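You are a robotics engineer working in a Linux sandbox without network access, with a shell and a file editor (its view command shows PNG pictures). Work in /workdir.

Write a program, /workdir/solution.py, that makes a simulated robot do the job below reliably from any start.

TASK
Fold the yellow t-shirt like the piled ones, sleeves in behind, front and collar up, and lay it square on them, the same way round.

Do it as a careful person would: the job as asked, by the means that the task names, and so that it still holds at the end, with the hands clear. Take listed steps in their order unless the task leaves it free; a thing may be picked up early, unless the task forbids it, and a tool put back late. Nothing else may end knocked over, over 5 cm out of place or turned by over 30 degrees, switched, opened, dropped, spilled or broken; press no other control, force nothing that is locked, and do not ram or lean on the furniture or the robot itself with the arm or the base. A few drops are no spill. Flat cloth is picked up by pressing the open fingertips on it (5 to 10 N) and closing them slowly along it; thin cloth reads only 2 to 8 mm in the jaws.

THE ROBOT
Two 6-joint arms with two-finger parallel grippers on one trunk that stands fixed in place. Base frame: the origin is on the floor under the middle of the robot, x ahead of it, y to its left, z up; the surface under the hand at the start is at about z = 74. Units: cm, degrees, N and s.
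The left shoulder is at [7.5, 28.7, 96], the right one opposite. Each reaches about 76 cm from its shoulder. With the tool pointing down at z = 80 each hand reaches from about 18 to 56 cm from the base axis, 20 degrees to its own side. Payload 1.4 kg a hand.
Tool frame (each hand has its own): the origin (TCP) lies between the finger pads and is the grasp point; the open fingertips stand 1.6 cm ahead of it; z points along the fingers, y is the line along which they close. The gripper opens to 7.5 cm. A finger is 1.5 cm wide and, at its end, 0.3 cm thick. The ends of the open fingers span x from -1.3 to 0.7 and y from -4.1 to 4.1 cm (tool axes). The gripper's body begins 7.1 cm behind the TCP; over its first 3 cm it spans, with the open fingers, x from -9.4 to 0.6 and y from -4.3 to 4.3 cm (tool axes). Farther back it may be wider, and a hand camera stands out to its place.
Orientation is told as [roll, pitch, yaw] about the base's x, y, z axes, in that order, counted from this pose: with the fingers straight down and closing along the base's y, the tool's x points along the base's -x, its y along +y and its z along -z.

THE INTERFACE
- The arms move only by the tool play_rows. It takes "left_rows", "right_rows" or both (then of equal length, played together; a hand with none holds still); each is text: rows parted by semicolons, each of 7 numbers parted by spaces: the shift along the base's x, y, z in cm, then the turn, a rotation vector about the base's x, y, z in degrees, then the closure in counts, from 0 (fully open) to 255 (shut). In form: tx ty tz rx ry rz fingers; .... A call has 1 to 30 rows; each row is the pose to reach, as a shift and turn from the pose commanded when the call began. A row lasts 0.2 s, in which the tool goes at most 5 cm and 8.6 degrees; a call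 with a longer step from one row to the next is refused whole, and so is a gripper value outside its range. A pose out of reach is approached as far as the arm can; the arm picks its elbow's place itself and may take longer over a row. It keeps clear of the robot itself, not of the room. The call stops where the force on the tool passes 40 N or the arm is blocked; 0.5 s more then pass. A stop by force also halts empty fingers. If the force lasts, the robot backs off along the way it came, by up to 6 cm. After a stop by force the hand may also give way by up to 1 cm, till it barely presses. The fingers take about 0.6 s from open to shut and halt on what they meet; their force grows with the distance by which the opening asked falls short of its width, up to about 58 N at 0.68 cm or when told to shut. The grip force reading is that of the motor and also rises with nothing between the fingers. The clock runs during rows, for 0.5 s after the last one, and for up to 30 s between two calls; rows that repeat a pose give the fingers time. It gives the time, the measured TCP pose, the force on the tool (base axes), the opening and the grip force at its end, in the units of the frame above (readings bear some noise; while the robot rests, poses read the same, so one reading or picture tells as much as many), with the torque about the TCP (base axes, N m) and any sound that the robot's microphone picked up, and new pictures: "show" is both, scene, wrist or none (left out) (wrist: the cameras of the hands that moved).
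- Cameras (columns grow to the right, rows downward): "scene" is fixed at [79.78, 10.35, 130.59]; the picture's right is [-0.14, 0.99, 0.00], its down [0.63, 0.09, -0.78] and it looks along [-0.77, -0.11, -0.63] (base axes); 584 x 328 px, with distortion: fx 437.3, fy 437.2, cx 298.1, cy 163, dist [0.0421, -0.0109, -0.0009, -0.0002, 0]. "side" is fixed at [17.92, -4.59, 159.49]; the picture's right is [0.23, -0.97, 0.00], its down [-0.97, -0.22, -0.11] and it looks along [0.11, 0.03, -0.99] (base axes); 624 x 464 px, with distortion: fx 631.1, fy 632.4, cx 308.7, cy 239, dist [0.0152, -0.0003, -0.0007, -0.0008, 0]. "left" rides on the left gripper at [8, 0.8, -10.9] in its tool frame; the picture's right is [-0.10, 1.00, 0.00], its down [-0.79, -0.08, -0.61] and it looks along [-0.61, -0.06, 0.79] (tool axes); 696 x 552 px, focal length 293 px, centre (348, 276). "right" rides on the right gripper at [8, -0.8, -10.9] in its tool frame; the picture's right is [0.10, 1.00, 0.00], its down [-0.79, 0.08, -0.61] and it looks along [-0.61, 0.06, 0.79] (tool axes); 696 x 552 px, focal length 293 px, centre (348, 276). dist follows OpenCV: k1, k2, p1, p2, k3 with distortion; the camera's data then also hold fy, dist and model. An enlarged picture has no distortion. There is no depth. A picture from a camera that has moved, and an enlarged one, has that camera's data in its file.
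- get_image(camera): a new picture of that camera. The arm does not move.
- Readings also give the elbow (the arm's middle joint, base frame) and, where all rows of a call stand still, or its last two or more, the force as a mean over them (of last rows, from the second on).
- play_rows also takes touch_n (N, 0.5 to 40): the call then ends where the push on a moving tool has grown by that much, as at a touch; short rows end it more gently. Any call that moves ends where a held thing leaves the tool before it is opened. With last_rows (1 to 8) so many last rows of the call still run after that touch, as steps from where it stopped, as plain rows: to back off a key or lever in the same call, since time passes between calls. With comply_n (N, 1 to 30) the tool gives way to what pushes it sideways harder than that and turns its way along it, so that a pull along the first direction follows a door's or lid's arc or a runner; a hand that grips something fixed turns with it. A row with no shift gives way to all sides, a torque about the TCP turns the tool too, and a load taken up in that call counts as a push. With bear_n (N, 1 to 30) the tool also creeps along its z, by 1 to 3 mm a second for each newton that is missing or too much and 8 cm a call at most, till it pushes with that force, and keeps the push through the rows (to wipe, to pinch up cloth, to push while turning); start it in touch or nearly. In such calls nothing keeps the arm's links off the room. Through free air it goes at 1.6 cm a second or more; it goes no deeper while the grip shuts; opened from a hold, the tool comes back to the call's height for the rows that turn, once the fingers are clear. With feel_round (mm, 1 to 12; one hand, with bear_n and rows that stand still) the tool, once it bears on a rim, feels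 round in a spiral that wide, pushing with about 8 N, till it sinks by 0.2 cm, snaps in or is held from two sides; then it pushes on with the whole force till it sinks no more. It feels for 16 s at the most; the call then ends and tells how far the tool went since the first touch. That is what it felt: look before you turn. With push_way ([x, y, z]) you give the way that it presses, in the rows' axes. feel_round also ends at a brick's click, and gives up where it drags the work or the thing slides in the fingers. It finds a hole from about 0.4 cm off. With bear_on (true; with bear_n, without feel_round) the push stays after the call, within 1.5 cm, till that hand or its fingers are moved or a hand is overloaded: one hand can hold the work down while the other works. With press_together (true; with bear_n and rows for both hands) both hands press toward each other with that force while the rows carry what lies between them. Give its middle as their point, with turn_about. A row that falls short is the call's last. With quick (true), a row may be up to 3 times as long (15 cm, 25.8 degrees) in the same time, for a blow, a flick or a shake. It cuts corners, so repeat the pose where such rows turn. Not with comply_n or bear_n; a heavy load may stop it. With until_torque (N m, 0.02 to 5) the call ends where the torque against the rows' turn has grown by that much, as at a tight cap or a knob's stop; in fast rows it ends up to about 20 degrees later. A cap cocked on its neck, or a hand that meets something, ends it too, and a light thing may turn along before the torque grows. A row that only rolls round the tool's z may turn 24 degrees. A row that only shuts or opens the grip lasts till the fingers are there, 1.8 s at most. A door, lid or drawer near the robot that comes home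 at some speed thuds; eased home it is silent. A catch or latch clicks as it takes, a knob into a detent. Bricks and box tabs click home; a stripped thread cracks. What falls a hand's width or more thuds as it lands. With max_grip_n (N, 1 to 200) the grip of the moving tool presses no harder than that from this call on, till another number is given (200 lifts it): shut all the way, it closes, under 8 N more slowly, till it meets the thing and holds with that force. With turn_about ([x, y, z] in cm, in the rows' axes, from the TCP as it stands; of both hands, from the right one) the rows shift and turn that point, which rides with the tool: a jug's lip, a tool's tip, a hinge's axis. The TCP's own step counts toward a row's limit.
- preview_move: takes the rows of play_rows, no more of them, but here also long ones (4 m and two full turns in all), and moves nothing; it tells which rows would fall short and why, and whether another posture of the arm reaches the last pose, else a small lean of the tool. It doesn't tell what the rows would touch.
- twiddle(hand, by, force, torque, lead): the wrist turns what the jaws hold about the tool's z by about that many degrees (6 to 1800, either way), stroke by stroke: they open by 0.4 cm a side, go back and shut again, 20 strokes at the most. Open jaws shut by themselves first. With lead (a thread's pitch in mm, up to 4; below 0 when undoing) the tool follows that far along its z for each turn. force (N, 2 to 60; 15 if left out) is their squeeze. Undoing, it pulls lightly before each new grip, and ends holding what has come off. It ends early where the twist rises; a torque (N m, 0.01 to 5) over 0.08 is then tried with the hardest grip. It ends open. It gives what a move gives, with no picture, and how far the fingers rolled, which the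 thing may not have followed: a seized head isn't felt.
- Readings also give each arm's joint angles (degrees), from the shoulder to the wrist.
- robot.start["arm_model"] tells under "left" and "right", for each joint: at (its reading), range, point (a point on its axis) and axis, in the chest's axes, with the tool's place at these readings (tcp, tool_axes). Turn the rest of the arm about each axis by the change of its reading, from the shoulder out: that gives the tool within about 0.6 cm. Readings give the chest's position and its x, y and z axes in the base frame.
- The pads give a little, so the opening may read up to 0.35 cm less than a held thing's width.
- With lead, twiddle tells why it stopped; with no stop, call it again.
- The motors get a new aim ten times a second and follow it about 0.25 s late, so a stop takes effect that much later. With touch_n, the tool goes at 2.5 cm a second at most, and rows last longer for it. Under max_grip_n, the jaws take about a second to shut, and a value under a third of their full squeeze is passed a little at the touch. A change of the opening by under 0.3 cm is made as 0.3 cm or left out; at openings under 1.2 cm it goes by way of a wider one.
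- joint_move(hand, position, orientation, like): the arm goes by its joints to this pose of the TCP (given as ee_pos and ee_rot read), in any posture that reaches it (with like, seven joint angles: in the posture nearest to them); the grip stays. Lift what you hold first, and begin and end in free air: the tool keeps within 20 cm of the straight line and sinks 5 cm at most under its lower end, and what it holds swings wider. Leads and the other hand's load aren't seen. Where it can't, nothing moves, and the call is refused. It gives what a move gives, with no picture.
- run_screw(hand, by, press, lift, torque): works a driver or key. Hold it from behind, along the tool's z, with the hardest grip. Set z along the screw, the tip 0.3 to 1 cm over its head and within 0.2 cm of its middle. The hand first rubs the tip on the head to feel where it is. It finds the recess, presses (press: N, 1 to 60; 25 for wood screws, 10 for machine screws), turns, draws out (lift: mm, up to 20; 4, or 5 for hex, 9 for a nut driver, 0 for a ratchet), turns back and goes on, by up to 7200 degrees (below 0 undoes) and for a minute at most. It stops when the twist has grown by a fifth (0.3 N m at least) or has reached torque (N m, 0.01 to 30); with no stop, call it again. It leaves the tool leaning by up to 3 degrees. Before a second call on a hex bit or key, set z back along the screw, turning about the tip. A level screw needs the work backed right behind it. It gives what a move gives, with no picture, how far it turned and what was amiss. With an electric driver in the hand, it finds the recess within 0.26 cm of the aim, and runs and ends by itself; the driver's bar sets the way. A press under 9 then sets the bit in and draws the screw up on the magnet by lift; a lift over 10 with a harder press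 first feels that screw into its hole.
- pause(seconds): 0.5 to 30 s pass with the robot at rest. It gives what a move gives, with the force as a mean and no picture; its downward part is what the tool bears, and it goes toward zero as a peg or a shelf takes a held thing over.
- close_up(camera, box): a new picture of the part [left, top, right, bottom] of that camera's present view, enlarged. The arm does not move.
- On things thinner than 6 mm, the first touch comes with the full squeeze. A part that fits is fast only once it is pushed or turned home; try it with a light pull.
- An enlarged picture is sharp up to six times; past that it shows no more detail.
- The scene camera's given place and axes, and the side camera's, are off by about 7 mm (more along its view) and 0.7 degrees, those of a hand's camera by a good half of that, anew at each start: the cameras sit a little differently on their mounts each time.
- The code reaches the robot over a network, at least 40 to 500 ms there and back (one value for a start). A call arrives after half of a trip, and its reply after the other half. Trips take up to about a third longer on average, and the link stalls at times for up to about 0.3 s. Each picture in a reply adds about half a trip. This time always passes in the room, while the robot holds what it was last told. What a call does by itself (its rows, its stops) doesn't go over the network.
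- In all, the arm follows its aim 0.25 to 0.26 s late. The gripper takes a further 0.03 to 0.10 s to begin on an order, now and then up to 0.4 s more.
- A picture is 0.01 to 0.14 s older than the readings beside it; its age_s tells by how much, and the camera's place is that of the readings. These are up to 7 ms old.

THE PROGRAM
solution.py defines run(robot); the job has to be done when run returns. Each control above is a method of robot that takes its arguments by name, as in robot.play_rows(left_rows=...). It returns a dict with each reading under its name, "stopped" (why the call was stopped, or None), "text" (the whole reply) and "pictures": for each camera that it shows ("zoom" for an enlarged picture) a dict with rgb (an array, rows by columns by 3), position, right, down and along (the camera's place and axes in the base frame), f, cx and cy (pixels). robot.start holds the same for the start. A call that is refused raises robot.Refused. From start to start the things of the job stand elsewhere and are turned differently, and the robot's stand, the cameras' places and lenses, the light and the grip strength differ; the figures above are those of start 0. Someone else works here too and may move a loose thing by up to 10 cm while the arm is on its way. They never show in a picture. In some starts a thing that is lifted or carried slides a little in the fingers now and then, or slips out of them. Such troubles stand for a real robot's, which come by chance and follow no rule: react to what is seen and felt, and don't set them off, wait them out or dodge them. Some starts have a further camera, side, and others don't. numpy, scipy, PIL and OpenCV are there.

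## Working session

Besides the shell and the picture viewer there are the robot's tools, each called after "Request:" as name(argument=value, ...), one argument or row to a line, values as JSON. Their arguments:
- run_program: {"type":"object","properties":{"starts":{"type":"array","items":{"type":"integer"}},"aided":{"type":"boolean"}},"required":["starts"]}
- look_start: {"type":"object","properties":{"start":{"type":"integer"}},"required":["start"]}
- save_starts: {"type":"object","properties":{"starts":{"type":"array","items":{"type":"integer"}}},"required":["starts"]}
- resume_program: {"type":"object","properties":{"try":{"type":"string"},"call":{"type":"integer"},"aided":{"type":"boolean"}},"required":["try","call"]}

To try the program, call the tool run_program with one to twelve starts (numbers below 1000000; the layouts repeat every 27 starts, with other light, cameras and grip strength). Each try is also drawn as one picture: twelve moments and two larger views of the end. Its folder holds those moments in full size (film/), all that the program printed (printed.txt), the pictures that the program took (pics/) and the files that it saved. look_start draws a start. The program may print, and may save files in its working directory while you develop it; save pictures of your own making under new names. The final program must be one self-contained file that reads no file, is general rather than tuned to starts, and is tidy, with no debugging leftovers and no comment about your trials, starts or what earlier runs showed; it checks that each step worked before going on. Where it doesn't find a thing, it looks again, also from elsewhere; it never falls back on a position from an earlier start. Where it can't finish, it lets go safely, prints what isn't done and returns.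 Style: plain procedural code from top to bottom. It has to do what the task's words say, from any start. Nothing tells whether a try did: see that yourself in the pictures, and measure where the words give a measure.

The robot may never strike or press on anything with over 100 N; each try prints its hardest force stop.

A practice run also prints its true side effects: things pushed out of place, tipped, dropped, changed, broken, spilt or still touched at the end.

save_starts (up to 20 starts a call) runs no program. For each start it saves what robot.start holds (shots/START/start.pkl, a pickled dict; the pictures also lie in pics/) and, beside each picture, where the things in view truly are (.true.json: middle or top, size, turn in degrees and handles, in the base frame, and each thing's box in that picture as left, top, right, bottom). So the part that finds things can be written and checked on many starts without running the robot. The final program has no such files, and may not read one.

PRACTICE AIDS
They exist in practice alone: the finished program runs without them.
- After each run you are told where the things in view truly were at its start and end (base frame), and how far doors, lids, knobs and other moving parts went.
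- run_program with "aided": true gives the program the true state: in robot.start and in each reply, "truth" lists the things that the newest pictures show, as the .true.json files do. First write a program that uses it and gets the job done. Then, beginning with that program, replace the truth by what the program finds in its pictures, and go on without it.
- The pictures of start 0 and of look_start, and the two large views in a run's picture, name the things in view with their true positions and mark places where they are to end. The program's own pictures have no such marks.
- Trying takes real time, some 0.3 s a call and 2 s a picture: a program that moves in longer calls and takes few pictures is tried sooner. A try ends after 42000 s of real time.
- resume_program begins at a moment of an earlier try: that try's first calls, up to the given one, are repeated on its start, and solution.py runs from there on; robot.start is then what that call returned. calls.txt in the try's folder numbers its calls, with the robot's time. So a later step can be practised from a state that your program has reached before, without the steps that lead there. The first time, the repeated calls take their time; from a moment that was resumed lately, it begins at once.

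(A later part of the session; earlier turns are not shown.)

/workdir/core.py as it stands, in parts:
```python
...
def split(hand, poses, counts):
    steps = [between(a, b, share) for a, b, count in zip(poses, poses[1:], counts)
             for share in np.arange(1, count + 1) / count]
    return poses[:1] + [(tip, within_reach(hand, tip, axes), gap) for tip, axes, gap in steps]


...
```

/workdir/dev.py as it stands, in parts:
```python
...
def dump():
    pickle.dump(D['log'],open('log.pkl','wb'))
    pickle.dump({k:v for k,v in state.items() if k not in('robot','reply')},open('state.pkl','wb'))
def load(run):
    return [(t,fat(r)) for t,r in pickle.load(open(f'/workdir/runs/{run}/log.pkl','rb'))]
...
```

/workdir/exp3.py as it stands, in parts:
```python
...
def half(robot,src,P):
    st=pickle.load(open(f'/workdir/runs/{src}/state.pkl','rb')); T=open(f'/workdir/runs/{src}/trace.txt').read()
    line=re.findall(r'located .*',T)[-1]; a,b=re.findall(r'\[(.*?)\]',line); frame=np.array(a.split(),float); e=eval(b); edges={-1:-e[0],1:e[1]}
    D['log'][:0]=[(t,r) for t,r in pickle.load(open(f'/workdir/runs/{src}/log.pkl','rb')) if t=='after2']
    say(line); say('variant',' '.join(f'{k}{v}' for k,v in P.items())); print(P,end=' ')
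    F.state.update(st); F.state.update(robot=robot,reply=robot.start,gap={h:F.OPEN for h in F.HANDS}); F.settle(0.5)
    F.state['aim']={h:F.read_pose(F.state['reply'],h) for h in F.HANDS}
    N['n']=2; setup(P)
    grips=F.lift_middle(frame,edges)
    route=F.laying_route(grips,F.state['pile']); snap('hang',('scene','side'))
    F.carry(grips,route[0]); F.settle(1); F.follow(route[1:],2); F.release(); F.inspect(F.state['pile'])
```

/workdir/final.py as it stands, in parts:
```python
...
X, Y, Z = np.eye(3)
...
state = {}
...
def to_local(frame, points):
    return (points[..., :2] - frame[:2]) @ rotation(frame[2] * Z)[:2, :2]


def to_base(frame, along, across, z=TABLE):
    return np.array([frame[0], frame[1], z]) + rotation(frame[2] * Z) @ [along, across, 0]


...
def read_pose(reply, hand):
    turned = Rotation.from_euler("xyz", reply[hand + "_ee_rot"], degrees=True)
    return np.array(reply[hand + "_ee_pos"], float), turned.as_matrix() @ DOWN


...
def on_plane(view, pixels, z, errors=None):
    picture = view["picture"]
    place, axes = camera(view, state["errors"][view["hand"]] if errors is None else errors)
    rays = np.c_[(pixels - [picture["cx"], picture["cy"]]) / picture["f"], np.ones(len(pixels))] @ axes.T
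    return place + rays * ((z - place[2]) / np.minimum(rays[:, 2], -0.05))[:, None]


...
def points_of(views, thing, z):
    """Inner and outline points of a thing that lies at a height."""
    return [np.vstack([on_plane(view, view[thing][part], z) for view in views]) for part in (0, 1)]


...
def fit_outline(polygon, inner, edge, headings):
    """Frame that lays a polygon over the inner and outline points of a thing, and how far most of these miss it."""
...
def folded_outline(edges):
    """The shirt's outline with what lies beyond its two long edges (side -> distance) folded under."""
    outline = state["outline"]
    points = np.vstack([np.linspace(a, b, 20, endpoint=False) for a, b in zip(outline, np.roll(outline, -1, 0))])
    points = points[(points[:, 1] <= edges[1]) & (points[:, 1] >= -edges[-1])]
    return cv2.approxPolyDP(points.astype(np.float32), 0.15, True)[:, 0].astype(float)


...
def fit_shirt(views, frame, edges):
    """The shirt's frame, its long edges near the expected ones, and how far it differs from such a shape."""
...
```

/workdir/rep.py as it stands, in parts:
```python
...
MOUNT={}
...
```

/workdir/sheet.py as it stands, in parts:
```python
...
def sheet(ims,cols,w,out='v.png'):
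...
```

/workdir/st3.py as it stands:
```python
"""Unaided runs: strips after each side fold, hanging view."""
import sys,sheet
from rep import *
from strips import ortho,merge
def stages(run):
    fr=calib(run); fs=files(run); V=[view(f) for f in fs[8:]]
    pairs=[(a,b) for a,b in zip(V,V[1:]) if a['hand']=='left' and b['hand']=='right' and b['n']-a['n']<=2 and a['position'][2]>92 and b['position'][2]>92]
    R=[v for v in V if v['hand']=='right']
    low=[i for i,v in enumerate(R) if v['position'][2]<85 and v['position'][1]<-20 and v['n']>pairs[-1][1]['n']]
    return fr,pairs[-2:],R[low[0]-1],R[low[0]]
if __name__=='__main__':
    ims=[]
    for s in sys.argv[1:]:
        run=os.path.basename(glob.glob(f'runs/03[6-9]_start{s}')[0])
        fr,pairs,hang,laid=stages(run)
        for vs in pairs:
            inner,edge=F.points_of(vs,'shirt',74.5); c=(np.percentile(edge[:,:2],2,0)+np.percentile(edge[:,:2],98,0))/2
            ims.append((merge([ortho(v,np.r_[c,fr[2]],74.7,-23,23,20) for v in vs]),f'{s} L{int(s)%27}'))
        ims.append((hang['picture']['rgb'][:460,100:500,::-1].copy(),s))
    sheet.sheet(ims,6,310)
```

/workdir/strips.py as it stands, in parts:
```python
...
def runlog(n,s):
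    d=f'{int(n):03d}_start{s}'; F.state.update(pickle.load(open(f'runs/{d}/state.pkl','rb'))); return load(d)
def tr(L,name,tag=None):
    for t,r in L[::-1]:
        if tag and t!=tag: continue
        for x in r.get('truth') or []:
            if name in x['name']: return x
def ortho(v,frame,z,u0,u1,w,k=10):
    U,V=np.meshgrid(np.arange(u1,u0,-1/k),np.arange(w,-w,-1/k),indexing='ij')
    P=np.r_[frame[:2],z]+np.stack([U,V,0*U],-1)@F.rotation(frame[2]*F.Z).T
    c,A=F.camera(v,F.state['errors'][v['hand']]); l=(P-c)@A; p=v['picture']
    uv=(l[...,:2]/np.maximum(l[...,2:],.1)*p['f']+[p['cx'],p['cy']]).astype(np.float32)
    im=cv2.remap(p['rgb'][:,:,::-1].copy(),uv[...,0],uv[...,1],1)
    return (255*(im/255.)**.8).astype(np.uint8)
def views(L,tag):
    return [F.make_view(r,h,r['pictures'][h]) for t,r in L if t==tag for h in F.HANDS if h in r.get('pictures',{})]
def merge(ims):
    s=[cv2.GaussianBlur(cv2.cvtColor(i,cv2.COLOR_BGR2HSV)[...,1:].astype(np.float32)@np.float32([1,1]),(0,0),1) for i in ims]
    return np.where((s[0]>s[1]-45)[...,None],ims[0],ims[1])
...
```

View /workdir/v.png

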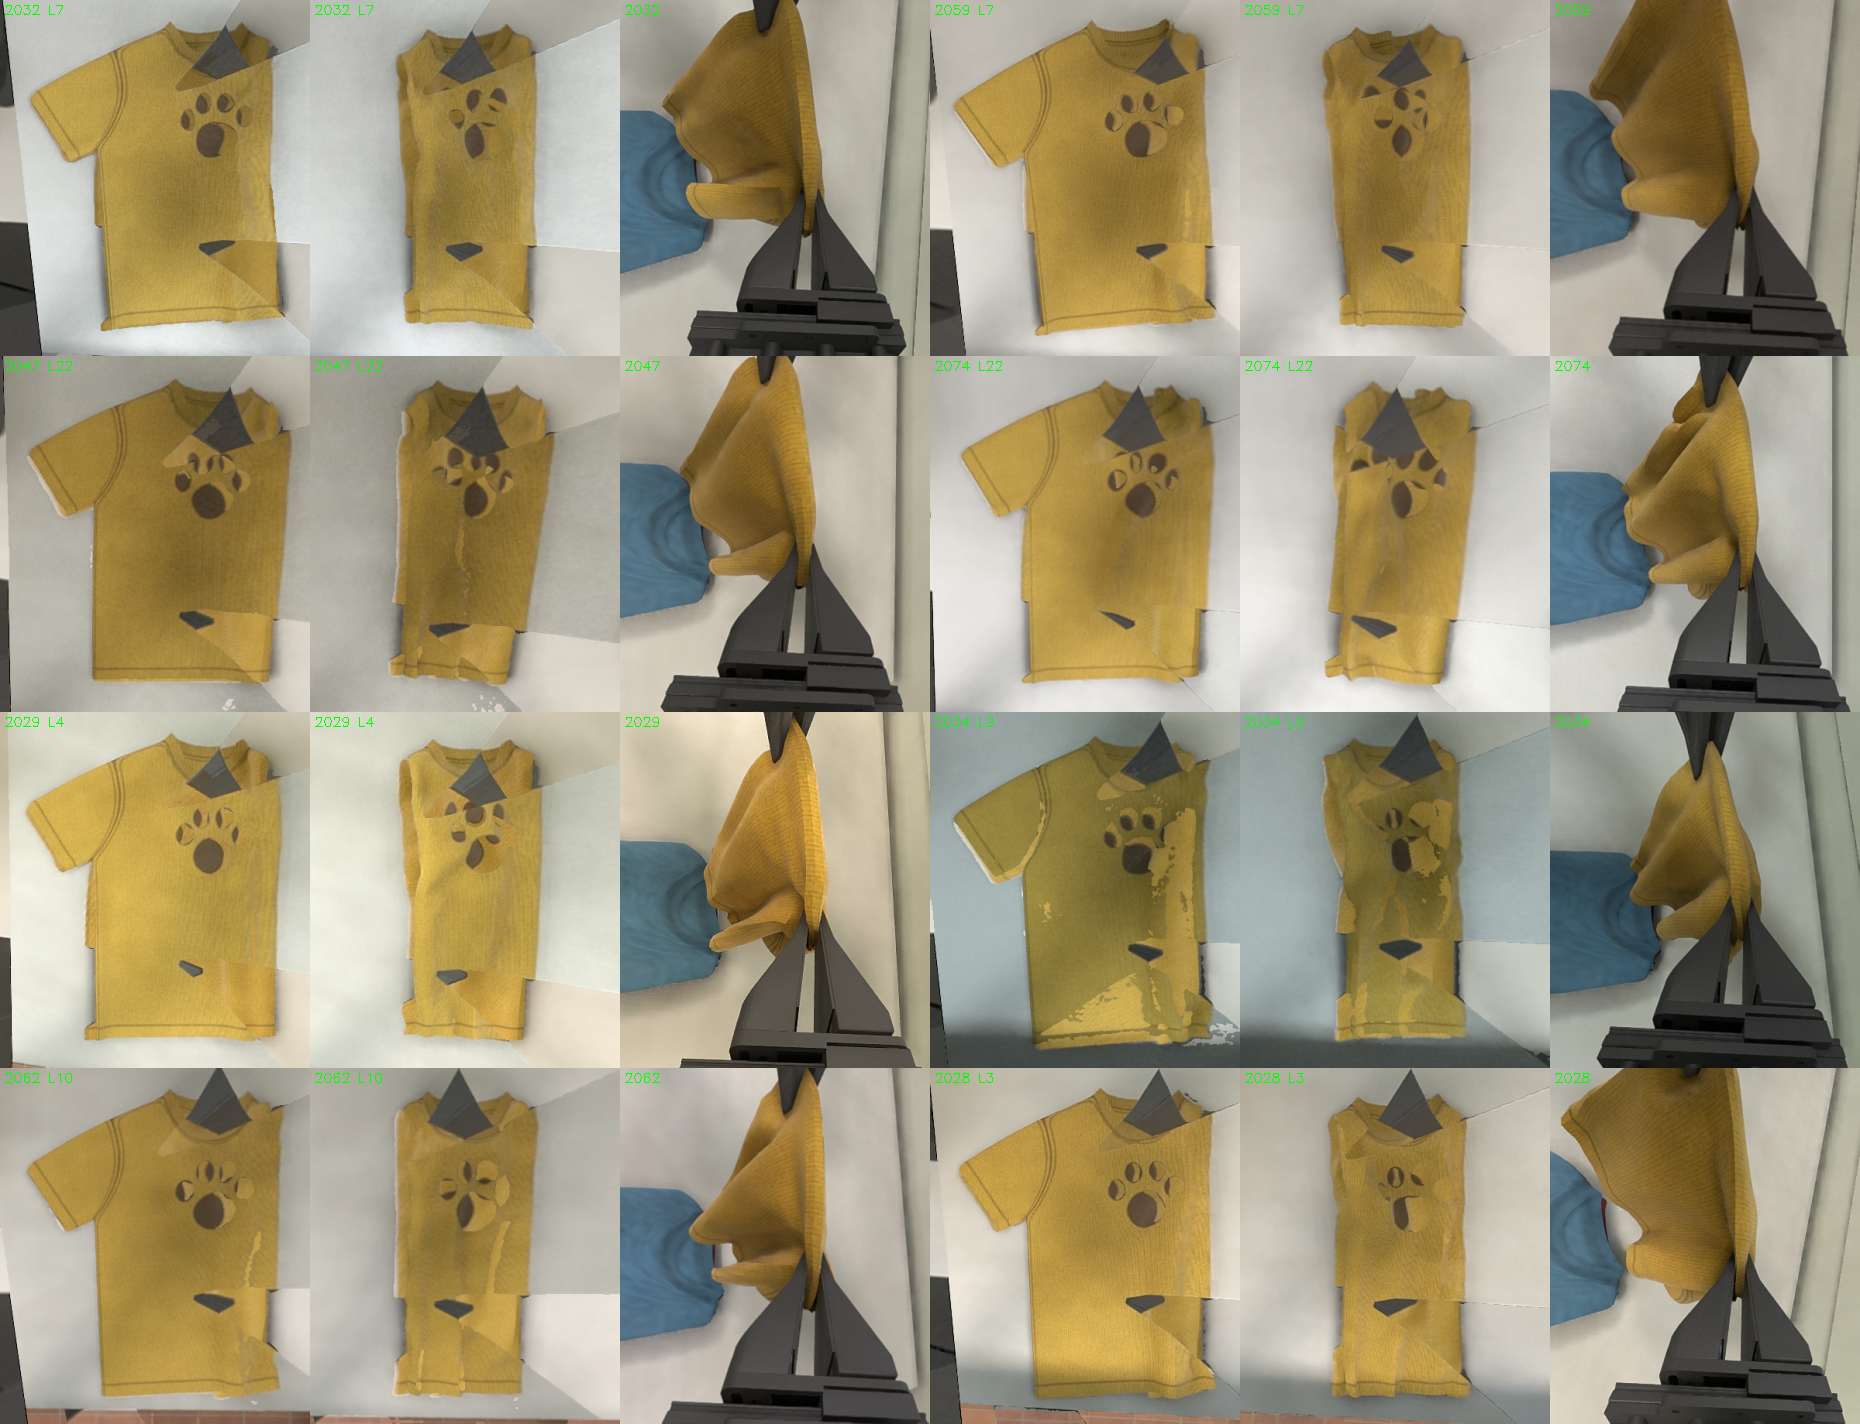

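```bash
cd /workdir && cat > tab2.py <<'E'
import sys,re
from rep import *
from st3 import stages
np.set_printoptions(precision=1,suppress=True,linewidth=220,formatter={'float':lambda x:f'{x:5.1f}'})
def prof(vs,f,z,us):
    out=[]
    E=[(F.to_local(f,F.on_plane(v,v['shirt'][1],z)),F.to_local(f,v['picture']['position'])[1]) for v in vs]
    for sg in(1,-1):
        row=[]
        for u in us:
            c=[(-sg*cam,np.percentile(sg*e[m,1],70)) for e,cam in E for m in [(abs(e[:,0]-u)<1.3)&(sg*e[:,1]>3)] if m.sum()>3]
            row.append(min(c)[1] if c else np.nan)
        out.append(row)
    return np.array(out)
rows=[]
for d in sorted(glob.glob('runs/03[678]_start*')):
    run=os.path.basename(d); s=int(run.split('start')[1])
    try: fr,pairs,hang,laid=stages(run)
    except Exception as x: print(run,x); continue
    vs=pairs[1]; inner,edge=F.points_of(vs,'shirt',74.5)
    f0,_=F.fit_outline(F.folded_outline({-1:8,1:8}),inner,edge,[fr[2]])
    f2,e,m=F.fit_shirt(vs,f0,{-1:8,1:8})
    a=prof(vs,f2,74.6,(4,19,28,33.5))
    vs=pairs[0]; f1,_=F.fit_outline(F.folded_outline({-1:8,1:30}),*F.points_of(vs,'shirt',74.5),[fr[2]]); f1,e1,_=F.fit_shirt(vs,f1,{-1:8,1:30})
    b=prof(vs,f1,74.6,(4,19,28,33.5))
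    L,W,off=map(float,re.findall(r'(\d+\.\d)',open(d+'/printed.txt').read())[:3])
    rows.append((fr[0] if s%27!=10 else 23.4,s%27,s,fr,b[1],a.sum(0),f2,L,W,off))
pickle.dump(rows,open('/tmp/rows.pkl','wb'))
for r in sorted(rows,key=lambda r:r[:3]): print(f'L{r[1]:2d} {r[2]} frame{r[3]} R1{r[4]} W2{r[5]} f2{r[6]} final {r[7]} x {r[8]} off {r[9]}')
E
timeout 560 python3 tab2.py
```

```text
L 6 2031 frame[ 17.2   2.9  -1.7] R1[  nan   8.1   7.3   7.4] W2[ 14.5  15.0  16.6  15.3] f2[ 16.7  -2.8   0.0] final 19.9 x 18.3 off 1.1
L 3 2028 frame[ 18.4  -1.3   3.6] R1[  6.5   7.1   7.4   7.4] W2[ 16.8  14.5  15.9  15.5] f2[ 18.2  -6.5   5.9] final 20.1 x 20.7 off 2.0
L 3 2055 frame[ 18.5  -1.3   3.8] R1[  6.3   8.2   7.5   9.0] W2[ 15.8  15.9  16.4  16.7] f2[ 18.1  -5.1   3.4] final 19.7 x 18.8 off 1.4
L 1 2026 frame[ 19.1   3.9  -3.3] R1[  7.8   7.0   7.2   7.3] W2[ 15.1  15.1  15.8  16.5] f2[ 18.5  -0.2  -2.3] final 19.6 x 18.0 off 1.6
L 1 2053 frame[ 19.3   4.1  -3.8] R1[  7.9   8.1   7.3   9.0] W2[  nan  14.3  16.2  15.5] f2[ 18.6  -1.1  -0.5] final 19.4 x 18.5 off 1.6
L16 2041 frame[ 19.3   9.1   2.7] R1[  7.6   7.7   7.7   7.5] W2[ 15.1  14.4  14.5  15.4] f2[ 19.5  -2.2   5.1] final 20.1 x 17.6 off 1.5
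L 9 2034 frame[ 19.6   6.8   2.7] R1[  8.3   6.9   7.5   7.2] W2[ 13.9  13.8  16.3  16.1] f2[ 20.5  -3.4   3.4] final 19.8 x 17.8 off 0.8
L26 2051 frame[ 19.8  -3.9   2.1] R1[  7.9   8.3   7.3   7.4] W2[ 14.9  14.0  15.9  14.7] f2[ 19.6  -7.3   1.9] final 19.6 x 18.3 off 1.4
L 0 2025 frame[ 20.1   4.4   2.0] R1[  nan   8.3   7.5   7.5] W2[ 14.5  15.5  17.1  16.0] f2[ 21.1  -2.6   3.4] final 19.9 x 17.9 off 1.5
L13 2065 frame[ 20.2   4.6   0.4] R1[  7.8   8.2   7.2   7.4] W2[  nan  16.5  16.2  17.3] f2[ 21.9  -2.8   2.5] final 19.6 x 18.8 off 1.4
L 2 2027 frame[ 20.3   1.1   1.6] R1[  nan   8.1   7.1   8.4] W2[  nan  14.4  15.7  17.3] f2[ 21.6  -1.5   2.0] final 19.4 x 19.2 off 1.6
L13 2038 frame[ 20.5   4.4   0.4] R1[  6.2   6.6   7.3   7.4] W2[ 13.7  13.9  13.8  15.0] f2[ 20.4  -1.9   1.1] final 19.4 x 17.3 off 1.4
L14 2039 frame[ 20.5  -1.3  14.3] R1[  7.5   6.8   6.5   7.8] W2[ 13.9  14.0  14.7  17.2] f2[ 22.3  -5.7  12.7] final 20.3 x 16.7 off 1.1
L15 2040 frame[ 20.7  -6.0   0.3] R1[  6.8   6.8   7.2   9.1] W2[ 16.0  16.7  17.3  16.1] f2[ 19.7 -11.1   3.6] final 19.7 x 20.0 off 1.8
L15 2067 frame[ 20.8  -6.0   0.0] R1[  7.5   8.5   7.5   7.4] W2[ 16.9  17.3  15.8  16.0] f2[ 20.3 -11.0   3.5] final 20.2 x 19.1 off 1.4
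L 8 2033 frame[ 20.8   0.0  -5.7] R1[  6.1   6.6   6.6   8.0] W2[ 13.6  14.8  16.4  15.1] f2[ 20.7  -3.4  -8.1] final 19.3 x 18.9 off 1.5
L 5 2030 frame[ 20.8  15.8  -6.0] R1[  9.4   9.3   8.5   8.1] W2[  nan  17.0  17.1  18.2] f2[ 19.4   4.4  -7.8] final 19.9 x 18.3 off 1.4
L11 2036 frame[ 21.0  -3.9   6.0] R1[  nan   7.0   7.2   9.0] W2[ 14.5  14.9  15.3  17.6] f2[ 22.7  -7.5   6.8] final 20.1 x 19.4 off 1.4
L19 2071 frame[ 21.3   5.7  11.9] R1[  7.8   8.1   7.5   8.7] W2[ 14.5  14.4  15.4  15.8] f2[ 24.6  -5.4  11.9] final 19.7 x 17.4 off 1.5
L21 2073 frame[ 21.3  -5.6  12.6] R1[  7.5   7.9   7.4   6.7] W2[ 15.1  14.9  17.5  16.2] f2[ 24.2  -9.2  10.2] final 19.4 x 19.4 off 2.0
L19 2044 frame[ 21.4   5.5  12.9] R1[  8.1   8.3   8.0   7.5] W2[ 15.4  15.6  17.3  15.8] f2[ 25.1  -5.4  11.1] final 20.0 x 18.7 off 2.1
L21 2046 frame[ 21.4  -5.5  12.3] R1[  7.2   8.2   6.5   8.0] W2[ 14.6  14.7  16.7  18.9] f2[ 23.5  -9.9  11.7] final 19.8 x 17.7 off 0.7
L20 2045 frame[ 21.6  12.1   7.2] R1[  7.2   8.0   7.6   7.2] W2[ 14.0  14.7  14.5  16.6] f2[ 23.8   2.2   4.8] final 19.3 x 17.6 off 0.8
L24 2049 frame[ 22.0   1.9   7.3] R1[  nan   6.9   7.3   8.7] W2[ 15.1  15.6  15.0  17.9] f2[ 23.8  -4.9  10.8] final 19.2 x 18.5 off 1.3
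L18 2043 frame[ 22.6   5.3   3.1] R1[  6.3   6.0   7.5   7.7] W2[ 13.2  14.6  16.4  16.4] f2[ 23.9  -2.1   2.2] final 19.4 x 19.2 off 1.5
L17 2042 frame[ 22.9   7.0  -6.1] R1[  6.2   6.7   7.1   7.3] W2[ 14.3  14.0  15.2  16.1] f2[ 24.0   1.5  -7.0] final 19.2 x 17.9 off 0.6
L25 2050 frame[ 23.0   2.9  -2.4] R1[  7.5   7.1   7.5   7.6] W2[ 15.5  15.5  15.7  16.4] f2[ 24.4  -1.0  -1.2] final 19.4 x 19.1 off 1.1
L10 2035 frame[ 32.2  -0.8   0.9] R1[  7.5   7.0   7.5   7.3] W2[ 14.4  14.8  15.1  15.8] f2[ 23.9  -5.0  -2.0] final 19.3 x 19.1 off 2.2
L10 2062 frame[ 32.1  -0.7   0.9] R1[  7.7   7.4   7.9   9.2] W2[ 14.6  14.8  15.5  15.9] f2[ 23.5  -6.1   1.1] final 19.9 x 18.0 off 0.9
L23 2048 frame[ 23.8   6.4   5.0] R1[  7.2   7.8   7.7   9.5] W2[ 15.9  14.7  16.9  15.7] f2[ 25.8  -2.9   0.4] final 19.6 x 18.6 off 1.0
L12 2037 frame[ 24.6   2.4  -1.3] R1[  5.7   6.6   6.9   8.9] W2[ 13.5  15.4  16.4  15.6] f2[ 25.8  -1.0  -1.7] final 19.2 x 18.6 off 1.3
L 4 2029 frame[ 25.7   8.0   8.0] R1[  7.8   8.0   7.6   7.3] W2[ 15.7  16.0  16.8  15.8] f2[ 28.8  -2.2   6.1] final 19.7 x 18.8 off 1.1
L 7 2032 frame[ 26.0  -0.2   2.4] R1[  nan   6.8   6.8   7.1] W2[ 14.7  14.8  15.4  16.2] f2[ 27.9  -3.1   2.2] final 20.0 x 19.8 off 2.4
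L 7 2059 frame[ 26.2  -0.3   2.4] R1[  nan   7.0   7.4   7.6] W2[ 14.5  15.4  16.1  16.4] f2[ 28.2  -4.2   3.9] final 19.8 x 20.1 off 2.6
L22 2047 frame[ 27.2   1.9   7.8] R1[  7.7   8.2   8.2   8.3] W2[ 14.0  16.2  16.8  17.9] f2[ 30.0  -3.4   1.7] final 19.4 x 20.1 off 2.3
L22 2074 frame[ 27.4   2.0   7.3] R1[  6.9   7.7   7.6   7.5] W2[ 13.6  15.0  17.2  16.0] f2[ 29.9  -4.9   2.9] final 18.7 x 20.5 off 2.5
```

```bash
cd /workdir && grep -h "^Y " runs/035_start1249/trace.txt runs/034_start1195/trace.txt runs/035_start1246/trace.txt| cut -c1-900; python3 - <<'E'
import json
for t in json.load(open('/workdir/shots/7/pics/000_right.true.json'))['things']: print(t)
E
python3 skw.py 31 32 34 35 | sort -t: -k2 -n | cut -c1-100; cat skw.py
```

```text
Y {'centre': [37.0, -36.7, 79.5], 'corners': [[26.2, -33.2, 80.3], [32.9, -46.4, 80.0], [49.3, -41.5, 78.9], [41.0, -25.1, 77.8]], 'top_z': 81.9, 'own_corners': [[41.8, -33.5, 79.1], [44.8, -35.6, 80.1], [39.8, -33.5, 79.0], [43.3, -35.1, 79.8]], 'lies_open': 0.28, 'neck': [45.9, -33.3, 78.2]}
Y {'centre': [37.9, -36.4, 79.5], 'corners': [[27.6, -33.2, 80.4], [33.6, -46.9, 79.3], [49.7, -40.9, 80.1], [40.0, -24.3, 77.1]], 'top_z': 81.9, 'own_corners': [[43.4, -30.0, 78.5], [46.3, -37.9, 79.9], [42.7, -35.9, 80.8], [43.5, -34.5, 79.0]], 'lies_open': 0.28, 'neck': [46.2, -32.5, 78.2]}
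Y {'centre': [41.5, -31.2, 79.6], 'corners': [[32.3, -26.2, 79.5], [35.3, -39.8, 80.3], [52.0, -37.6, 78.7], [49.4, -21.5, 78.9]], 'top_z': 81.9, 'own_corners': [[47.3, -27.2, 79.4], [49.4, -32.3, 78.7], [45.0, -29.3, 78.8], [47.4, -35.3, 80.3]], 'lies_open': 0.26, 'neck': [51.5, -30.0, 78.2]}
{'name': 'yellow t-shirt', 'centre': [46.0, 0.3, 74.2], 'corners': [[24.8, 14.4, 74.2], [26.2, -15.7, 74.2], [57.1, -22.2, 74.3], [55.0, 23.8, 74.3]], 'top_z': 74.9, 'own_corners': [[24.8, 14.4, 74.2], [26.2, -15.7, 74.2], [57.1, -22.2, 74.3], [55.0, 23.8, 74.3]], 'lies_open': 1.0, 'neck': [64.0, 1.2, 74.2], 'box': [291, 97, 641, 342]}
{'name': 'folded blue t-shirt', 'centre': [40.0, -42.8, 77.0], 'size': [18.0, 19.9, 2.0], 'yaw': -81.0, 'tilt': 0, 'foot_top_z': [76.0, 78.1], 'box': [0, 132, 205, 285]}
{'name': 'folded red t-shirt', 'centre': [40.5, -41.8, 75.0], 'size': [18.0, 19.9, 2.0], 'yaw': -83.0, 'tilt': 0, 'foot_top_z': [73.7, 76.2], 'box': [120, 133, 215, 273]}
32: 1 back [ -6.9   8.6  -8.1  -5.3] front [ 10.4   8.5   8.6  -9.4] skew   1.2 hem [  6.8   0.0] he
32: 2 back [ -7.8   7.7  -8.6  -6.8] front [  8.7   9.7   8.8  -9.2] skew   0.8 hem [  7.1   0.7] he
32: 3 back [ -7.5   7.1  -7.4  -7.8] front [  9.9   8.2  11.1  -8.7] skew  -0.1 hem [  6.1   1.4] he
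31: 4 back [ -9.7   8.4  -9.1  -7.9] front [  7.3  10.2   8.4  -6.9] skew  -0.6 hem [  5.8   0.4] he
34: 4 back [ -9.8   7.5  -9.9  -7.3] front [  7.8   9.4   7.2  -9.1] skew   0.0 hem [  5.2   2.0] he
35: 4 back [ -8.6   6.9  -8.7  -7.0] front [  9.2   7.6   8.1  -8.6] skew   0.1 hem [  6.3  -0.2] he
31: 6 back [-10.3   5.7  -8.7  -7.1] front [  8.5   8.8  10.4  -6.2] skew  -1.7 hem [  5.3   3.2] he
32: 6 back [ -9.1   7.6  -9.2  -6.6] front [  8.6   8.9   9.8  -6.7] skew   0.1 hem [  4.5  -0.3] he
34: 6 back [ -8.8   7.4  -8.4  -7.1] front [  8.6   9.5   9.8  -7.4] skew  -0.4 hem [  5.5  -0.3] he
32: 7 back [ -9.7   7.5  -9.4  -7.2] front [  5.9  11.3   9.0  -7.7] skew  -0.3 hem [  5.2   1.4] he
34: 7 back [ -8.4   7.8  -8.8  -7.2] front [  6.6  10.6   8.4  -8.5] skew   0.4 hem [  6.9  -0.2] he
35: 7 back [ -9.6   8.5  -9.1  -6.3] front [  7.2   9.5   7.8  -8.8] skew  -0.5 hem [  5.3   0.0] he
31: 8 back [ -8.1   7.3  -7.8  -7.2] front [  9.5   8.1   9.2  -8.9] skew  -0.3 hem [  7.1  -1.5] he
34: 9 back [ -9.2   7.6 -10.0  -6.4] front [  8.8   8.2   8.8  -8.3] skew   0.8 hem [  2.6   0.5] he
31:10 back [ -6.6   9.4  -9.2  -6.2] front [  8.1  11.4   6.8 -10.5] skew   2.6 hem [  6.9  -3.7] he
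32:10 back [ -7.2   8.5  -9.1  -7.0] front [  7.7  10.2   8.9  -9.2] skew   1.9 hem [  5.6   0.5] he
32:10 back [ -7.2   9.5  -9.3  -5.6] front [  7.8  10.4   7.6  -9.8] skew   2.1 hem [  7.4   0.3] he
32:10 back [ -7.7   9.0  -9.5  -6.4] front [  7.5  11.2   8.2  -9.2] skew   1.8 hem [  6.4  -1.9] he
34:10 back [ -7.2   7.7 -10.1  -5.1] front [  9.1   8.4   7.1  -9.7] skew   3.0 hem [  6.1  -4.0] he
35:10 back [ -7.0   7.6  -8.8  -5.9] front [  9.4   8.1   7.6 -10.2] skew   1.8 hem [  7.0  -2.2] he
35:10 back [ -7.7   8.2  -9.1  -7.2] front [  8.5   9.1   8.3  -8.1] skew   1.4 hem [  8.3  -0.6] he
31:11 back [ -9.1   7.0  -7.8  -6.8] front [  8.6   8.9   8.9  -7.3] skew  -1.2 hem [  6.6  -0.1] he
35:11 back [ -8.3   7.3  -9.0  -7.3] front [  7.8   9.3   8.3  -9.1] skew   0.8 hem [  7.7  -0.2] he
32:12 back [ -9.0   6.7  -8.6  -6.5] front [  8.1   8.3   8.1  -9.4] skew  -0.3 hem [  7.1  -0.3] he
31:13 back [ -7.8   7.2  -8.2  -7.2] front [ 10.8   7.0   9.9  -9.1] skew   0.4 hem [  6.8  -0.8] he
34:13 back [ -7.1   7.7  -7.8  -6.5] front [ 10.4   7.9   9.1  -9.8] skew   0.7 hem [  8.1  -0.1] he
35:13 back [ -8.0   7.3  -7.6  -8.0] front [ 10.0   8.2  10.2  -8.8] skew  -0.4 hem [  5.0  -1.0] he
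31:15 back [ -8.5   7.3  -8.0  -6.9] front [  8.6   7.7   9.3  -8.1] skew  -0.5 hem [  7.4   1.1] he
35:15 back [ -8.2   7.8  -8.5  -7.3] front [  9.0   8.5   8.9  -9.4] skew   0.3 hem [  5.1   1.5] he
31:16 back [ -8.0   7.4  -8.2  -7.7] front [ 10.0   8.2  10.3  -7.6] skew   0.2 hem [  3.8   0.0] he
34:16 back [ -7.1   8.7  -8.5  -7.8] front [ 10.4   8.7   9.5  -9.2] skew   1.3 hem [  5.2  -0.2] he
31:19 back [ -8.1   6.5  -8.3  -8.1] front [  9.2   7.4   8.9  -9.5] skew   0.2 hem [  6.1  -1.8] he
32:19 back [ -8.6   7.4  -8.9  -7.4] front [  8.8   8.8   8.5  -9.3] skew   0.3 hem [  5.7  -0.7] he
34:19 back [ -6.7  10.2  -8.9  -5.7] front [  8.7  10.2   8.0  -8.7] skew   2.2 hem [  7.1  -0.2] he
35:19 back [ -8.0   7.9  -8.8  -7.6] front [  9.2   8.3   8.4  -8.9] skew   0.7 hem [  6.9  -0.5] he
31:20 back [ -9.1   7.8  -9.6  -7.2] front [  8.1   8.7   8.2  -7.3] skew   0.5 hem [  5.9   0.8] he
32:20 back [ -8.7   8.4  -9.0  -8.4] front [  8.5   9.3   9.1  -7.8] skew   0.3 hem [  5.3  -0.6] he
35:20 back [ -9.3   6.4  -9.0  -8.1] front [  8.5   8.7   8.4  -9.1] skew  -0.3 hem [  4.8   0.9] he
31:21 back [ -8.6   7.5  -8.8  -7.9] front [  7.7  10.1   8.6  -7.7] skew   0.3 hem [  5.9  -0.2] he
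34:21 back [ -8.5  10.5  -9.2  -5.1] front [  8.4  11.3   8.5  -4.8] skew   0.7 hem [  6.3   2.7] he
35:21 back [-10.1   6.3 -10.0  -7.0] front [  6.9   9.8   7.7  -8.9] skew  -0.1 hem [  5.9   1.0] he
34:23 back [ -8.3   8.3  -8.9  -7.5] front [  7.8  10.2   7.6  -8.8] skew   0.6 hem [  6.4  -0.7] he
35:23 back [ -8.6   8.7 -10.1  -6.2] front [  7.9   9.7   6.6  -9.6] skew   1.5 hem [  6.1  -1.0] he
31:24 back [ -8.3   7.9  -8.4  -6.2] front [  8.4   9.4   9.1  -8.1] skew   0.1 hem [  5.8  -1.0] he
32:25 back [ -8.9   7.8  -9.3  -6.7] front [  7.9   9.5   8.0  -9.7] skew   0.4 hem [  6.7  -0.0] he
34:25 back [ -9.8   7.9  -8.5  -8.1] front [  8.3   8.9   8.3  -8.0] skew  -1.3 hem [  6.1  -0.2] he
35:25 back [ -9.7   7.8  -9.6  -6.7] front [  8.1   9.1   8.5  -7.8] skew  -0.1 hem [  5.6   0.2] he
import sys,glob,re,ast,pickle,numpy as np,final as F
np.set_printoptions(precision=1,suppress=True,linewidth=220,formatter={'float':lambda x:f'{x:5.1f}'})
rows=[]
for n in sys.argv[1:]:
    for d in sorted(glob.glob(f'runs/{int(n):03d}_start*')):
        L=pickle.load(open(d+'/log.pkl','rb')); s=int(d.split('start')[1])
        T=[r['truth'] for t,r in L if t=='after3' and r.get('truth')]
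        g=lambda nm:next((x for tt in T[::-1] for x in tt if nm in x['name']),None)
        Y,B=g('yellow'),g('blue')
        if not(Y and B): continue
        f=np.r_[B['centre'][:2],B['yaw']+90]; C=F.to_local(f,np.array(Y['corners'])); O=F.to_local(f,np.array(Y['own_corners'])); N=F.to_local(f,np.array(Y['neck']))
        bl,br,fr,fl=[C[np.argmax(C@w)] for w in((-1,1),(-1,-1),(1,-1),(1,1))]
        rows.append((s%27,n,f"{n}:{s%27:2d} back {np.r_[bl,br]} front {np.r_[fl,fr]} skew {bl[0]-br[0]:5.1f} hem {O[:2].mean(0)} hemskew {O[0,0]-O[1,0]:5.1f} neck {N} hem-neck {O[:2,1].mean()-N[1]:5.1f}"))
for r in sorted(rows): print(r[2])
```

```bash
cd /workdir && cat > drw.py <<'E'
import sys,glob,sheet
from strips import *
np.set_printoptions(precision=1,suppress=True,linewidth=220,formatter={'float':lambda x:f'{x:5.1f}'})
ims=[]
for d in sorted(glob.glob('runs/03[1-9]_start*/log.pkl')):
    n,s=re.findall(r'\d+',d)
    T=open(d.replace('log.pkl','trace.txt')).read()
    if '[after0]' not in T or (len(sys.argv)>1 and int(n)<int(sys.argv[1])): continue
    L=runlog(n,s); Y0=tr(L,'yellow','survey'); Y=tr(L,'yellow','after0')
    def sh(Y):
        C=np.array(Y['own_corners']+[Y['neck']]); o=C[:2].mean(0); h=np.degrees(np.arctan2(*(C[4]-o)[1::-1])); f=np.r_[o[:2],h]; return f,F.to_local(f,C).ravel()
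    print(n,s,*sh(Y0)); print('        ',*sh(Y),re.findall(r'frame .*',T),re.findall(r'located .*',T)[0])
    vs=views(L,'after0')[-2:]; ims.append((merge([ortho(v,sh(Y)[0],74.3,-4,44,26) for v in vs]),s))
sheet.sheet(ims,4,400)
E
python3 drw.py
```

```text
031 1090 [ 32.8   0.1   0.4] [ -0.0  15.1   0.0 -15.1  30.6 -22.9  30.6  23.1  38.5   0.0]
         [ 23.3   0.3  -0.7] [  0.0  14.8  -0.0 -14.8  30.6 -23.0  30.6  22.9  38.6  -0.0] ['frame [32.26 -0.82  0.78]'] located [22.83 -0.77 -0.35] [-30.0, 30.0] 0.22
032 1117 [ 32.8   0.1   0.4] [ -0.0  15.1   0.0 -15.1  30.6 -22.9  30.6  23.1  38.5   0.0]
         [ 23.6   0.2  -0.8] [ -0.3  14.9   0.3 -14.9  30.4 -23.0  30.3  23.0  38.3  -0.0] ['frame [32.18 -0.76  1.14]'] located [22.75 -0.82  0.01] [-30.0, 30.0] 0.3
032 1144 [ 32.8   0.1   0.4] [ -0.0  15.1   0.0 -15.1  30.6 -22.9  30.6  23.1  38.5   0.0]
         [ 23.2   0.2  -0.3] [ -0.0  14.8   0.0 -14.8  30.6 -22.9  30.6  23.0  38.6   0.0] ['frame [32.19 -0.81  1.06]'] located [22.66 -0.93  0.39] [-30.0, 30.0] 0.26
032 1171 [ 32.8   0.1   0.4] [ -0.0  15.1   0.0 -15.1  30.6 -22.9  30.6  23.1  38.5   0.0]
         [ 23.4   0.4  -0.6] [ -0.1  14.9   0.1 -14.9  30.5 -23.0  30.7  23.0  38.5   0.0] ['frame [32.17 -0.73  1.02]'] located [22.78 -0.58 -0.1 ] [-30.0, 30.0] 0.23
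033 1144 [ 32.8   0.1   0.4] [ -0.0  15.1   0.0 -15.1  30.6 -22.9  30.6  23.1  38.5   0.0]
         [ 23.3   0.2  -0.8] [ -0.1  14.8   0.1 -14.8  30.5 -22.9  30.5  23.0  38.5   0.0] ['frame [32.2  -0.84  1.19]'] located [22.69 -0.81 -0.19] [-30.0, 30.0] 0.25
034 1198 [ 32.8   0.1   0.4] [ -0.0  15.1   0.0 -15.1  30.6 -22.9  30.6  23.1  38.5   0.0]
         [ 23.4   0.3  -0.6] [ -0.1  14.9   0.1 -14.9  30.6 -23.0  30.6  23.0  38.5   0.0] ['frame [32.12 -0.76  0.98]'] located [22.84 -0.76  0.04] [-30.0, 30.0] 0.25
034 1225 [ 32.8   0.1   0.4] [ -0.0  15.1   0.0 -15.1  30.6 -22.9  30.6  23.1  38.5   0.0]
         [ 23.5   0.2  -0.7] [ -0.1  14.8   0.1 -14.8  30.4 -23.0  30.5  22.9  38.5  -0.0] ['frame [32.14 -0.73  1.17]'] located [22.84 -0.82 -0.03] [-30.0, 30.0] 0.25
035 1252 [ 32.8   0.1   0.4] [ -0.0  15.1   0.0 -15.1  30.6 -22.9  30.6  23.1  38.5   0.0]
         [ 23.4   0.2  -0.0] [ -0.1  14.9   0.0 -14.9  30.5 -23.0  30.5  23.0  38.5   0.0] ['frame [32.2  -0.65  0.81]'] located [22.78 -0.69  0.54] [-30.0, 30.0] 0.23
035 1279 [ 32.8   0.1   0.4] [ -0.0  15.1   0.0 -15.1  30.6 -22.9  30.6  23.1  38.5   0.0]
         [ 23.3   0.2  -0.4] [  0.0  14.9  -0.0 -14.9  30.5 -23.0  30.7  22.9  38.5  -0.0] ['frame [32.28 -0.75  1.24]'] located [22.8  -0.65  0.08] [-30.0, 30.0] 0.23
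```

View /workdir/v.png

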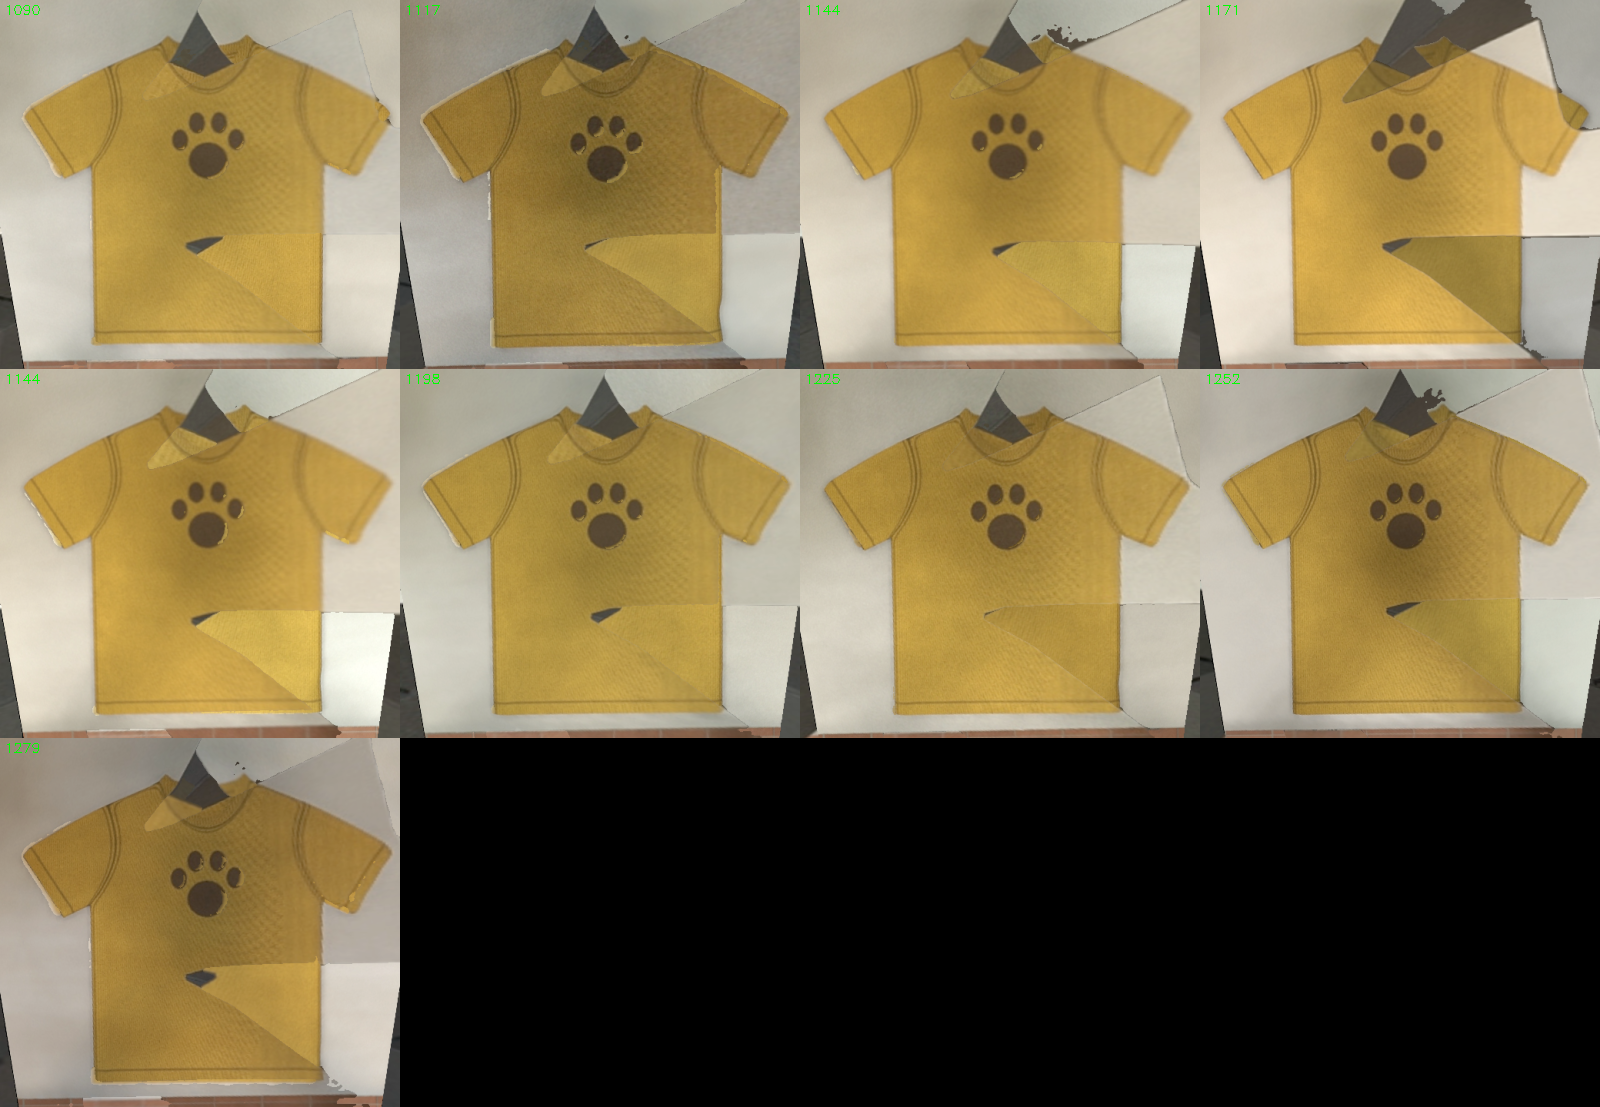

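```bash
cd /workdir && cat > lc.py <<'E'
import sys,glob
from strips import *
from rep import MOUNT
np.set_printoptions(precision=0,suppress=True,linewidth=220,formatter={'float':lambda x:f'{x:5.0f}'})
for d in sorted(glob.glob('runs/035_start*')):
    n,s=re.findall(r'\d+',d); L=runlog(n,s); p=F.state['pile']
    r=[r for t,r in L if t=='laid' and 'left_ee_pos' in r][0]
    pos,A=F.read_pose(r,'left'); c=pos+A@MOUNT['left'][0]; R=A@MOUNT['left'][1]
    out=[]
    for u,w in((2,9.5),(5,9.5),(5,11),(8,9),(5,0),(5,-9)):
        l=(F.to_base(p,u,w,79)-c)@R; out.append(l[:2]/l[2]*293+[348,276])
    print(s,int(s)%27,np.r_[F.to_local(p,c),c[2]],*out)
E
python3 lc.py
```

```text
1226 11 [   -4    19    83] [  584    72] [  711    17] [  779   -48] [  832   -25] [  552   169] [  508   212]
1228 13 [   -5    18    87] [  575    87] [  679    65] [  731     9] [  769    58] [  537   214] [  491   263]
1230 15 [   -6    19    81] [  616   118] [  727    85] [  802    48] [  821    61] [  544   177] [  489   204]
1234 19 [   -1    19    83] [  550   133] [  698    86] [  755    33] [  872    41] [  572   203] [  537   235]
1235 20 [   -7    20    81] [  564   112] [  646    75] [  697    43] [  712    49] [  505   165] [  457   195]
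1236 21 [   -8    19    83] [  604     9] [  703   -42] [  777  -109] [  782   -74] [  523   123] [  470   172]
1238 23 [   -8    20    84] [  542   109] [  611    77] [  646    41] [  666    57] [  502   190] [  463   231]
1240 25 [   -6    20    82] [  538   165] [  615   130] [  653    99] [  679   104] [  504   218] [  465   249]
1246 4 [   -7    19    84] [  553    52] [  641     2] [  692   -59] [  714   -32] [  511   159] [  470   209]
1249 7 [   -5    21    80] [  551   174] [  640   137] [  685   111] [  719   106] [  517   208] [  477   231]
1252 10 [   -9    18    86] [  645   -95] [  751  -144] [  840  -242] [  830  -166] [  541    88] [  481   154]
1279 10 [   -9    17    85] [  684  -155] [  810  -214] [  939  -355] [  900  -238] [  547    73] [  480   145]
```

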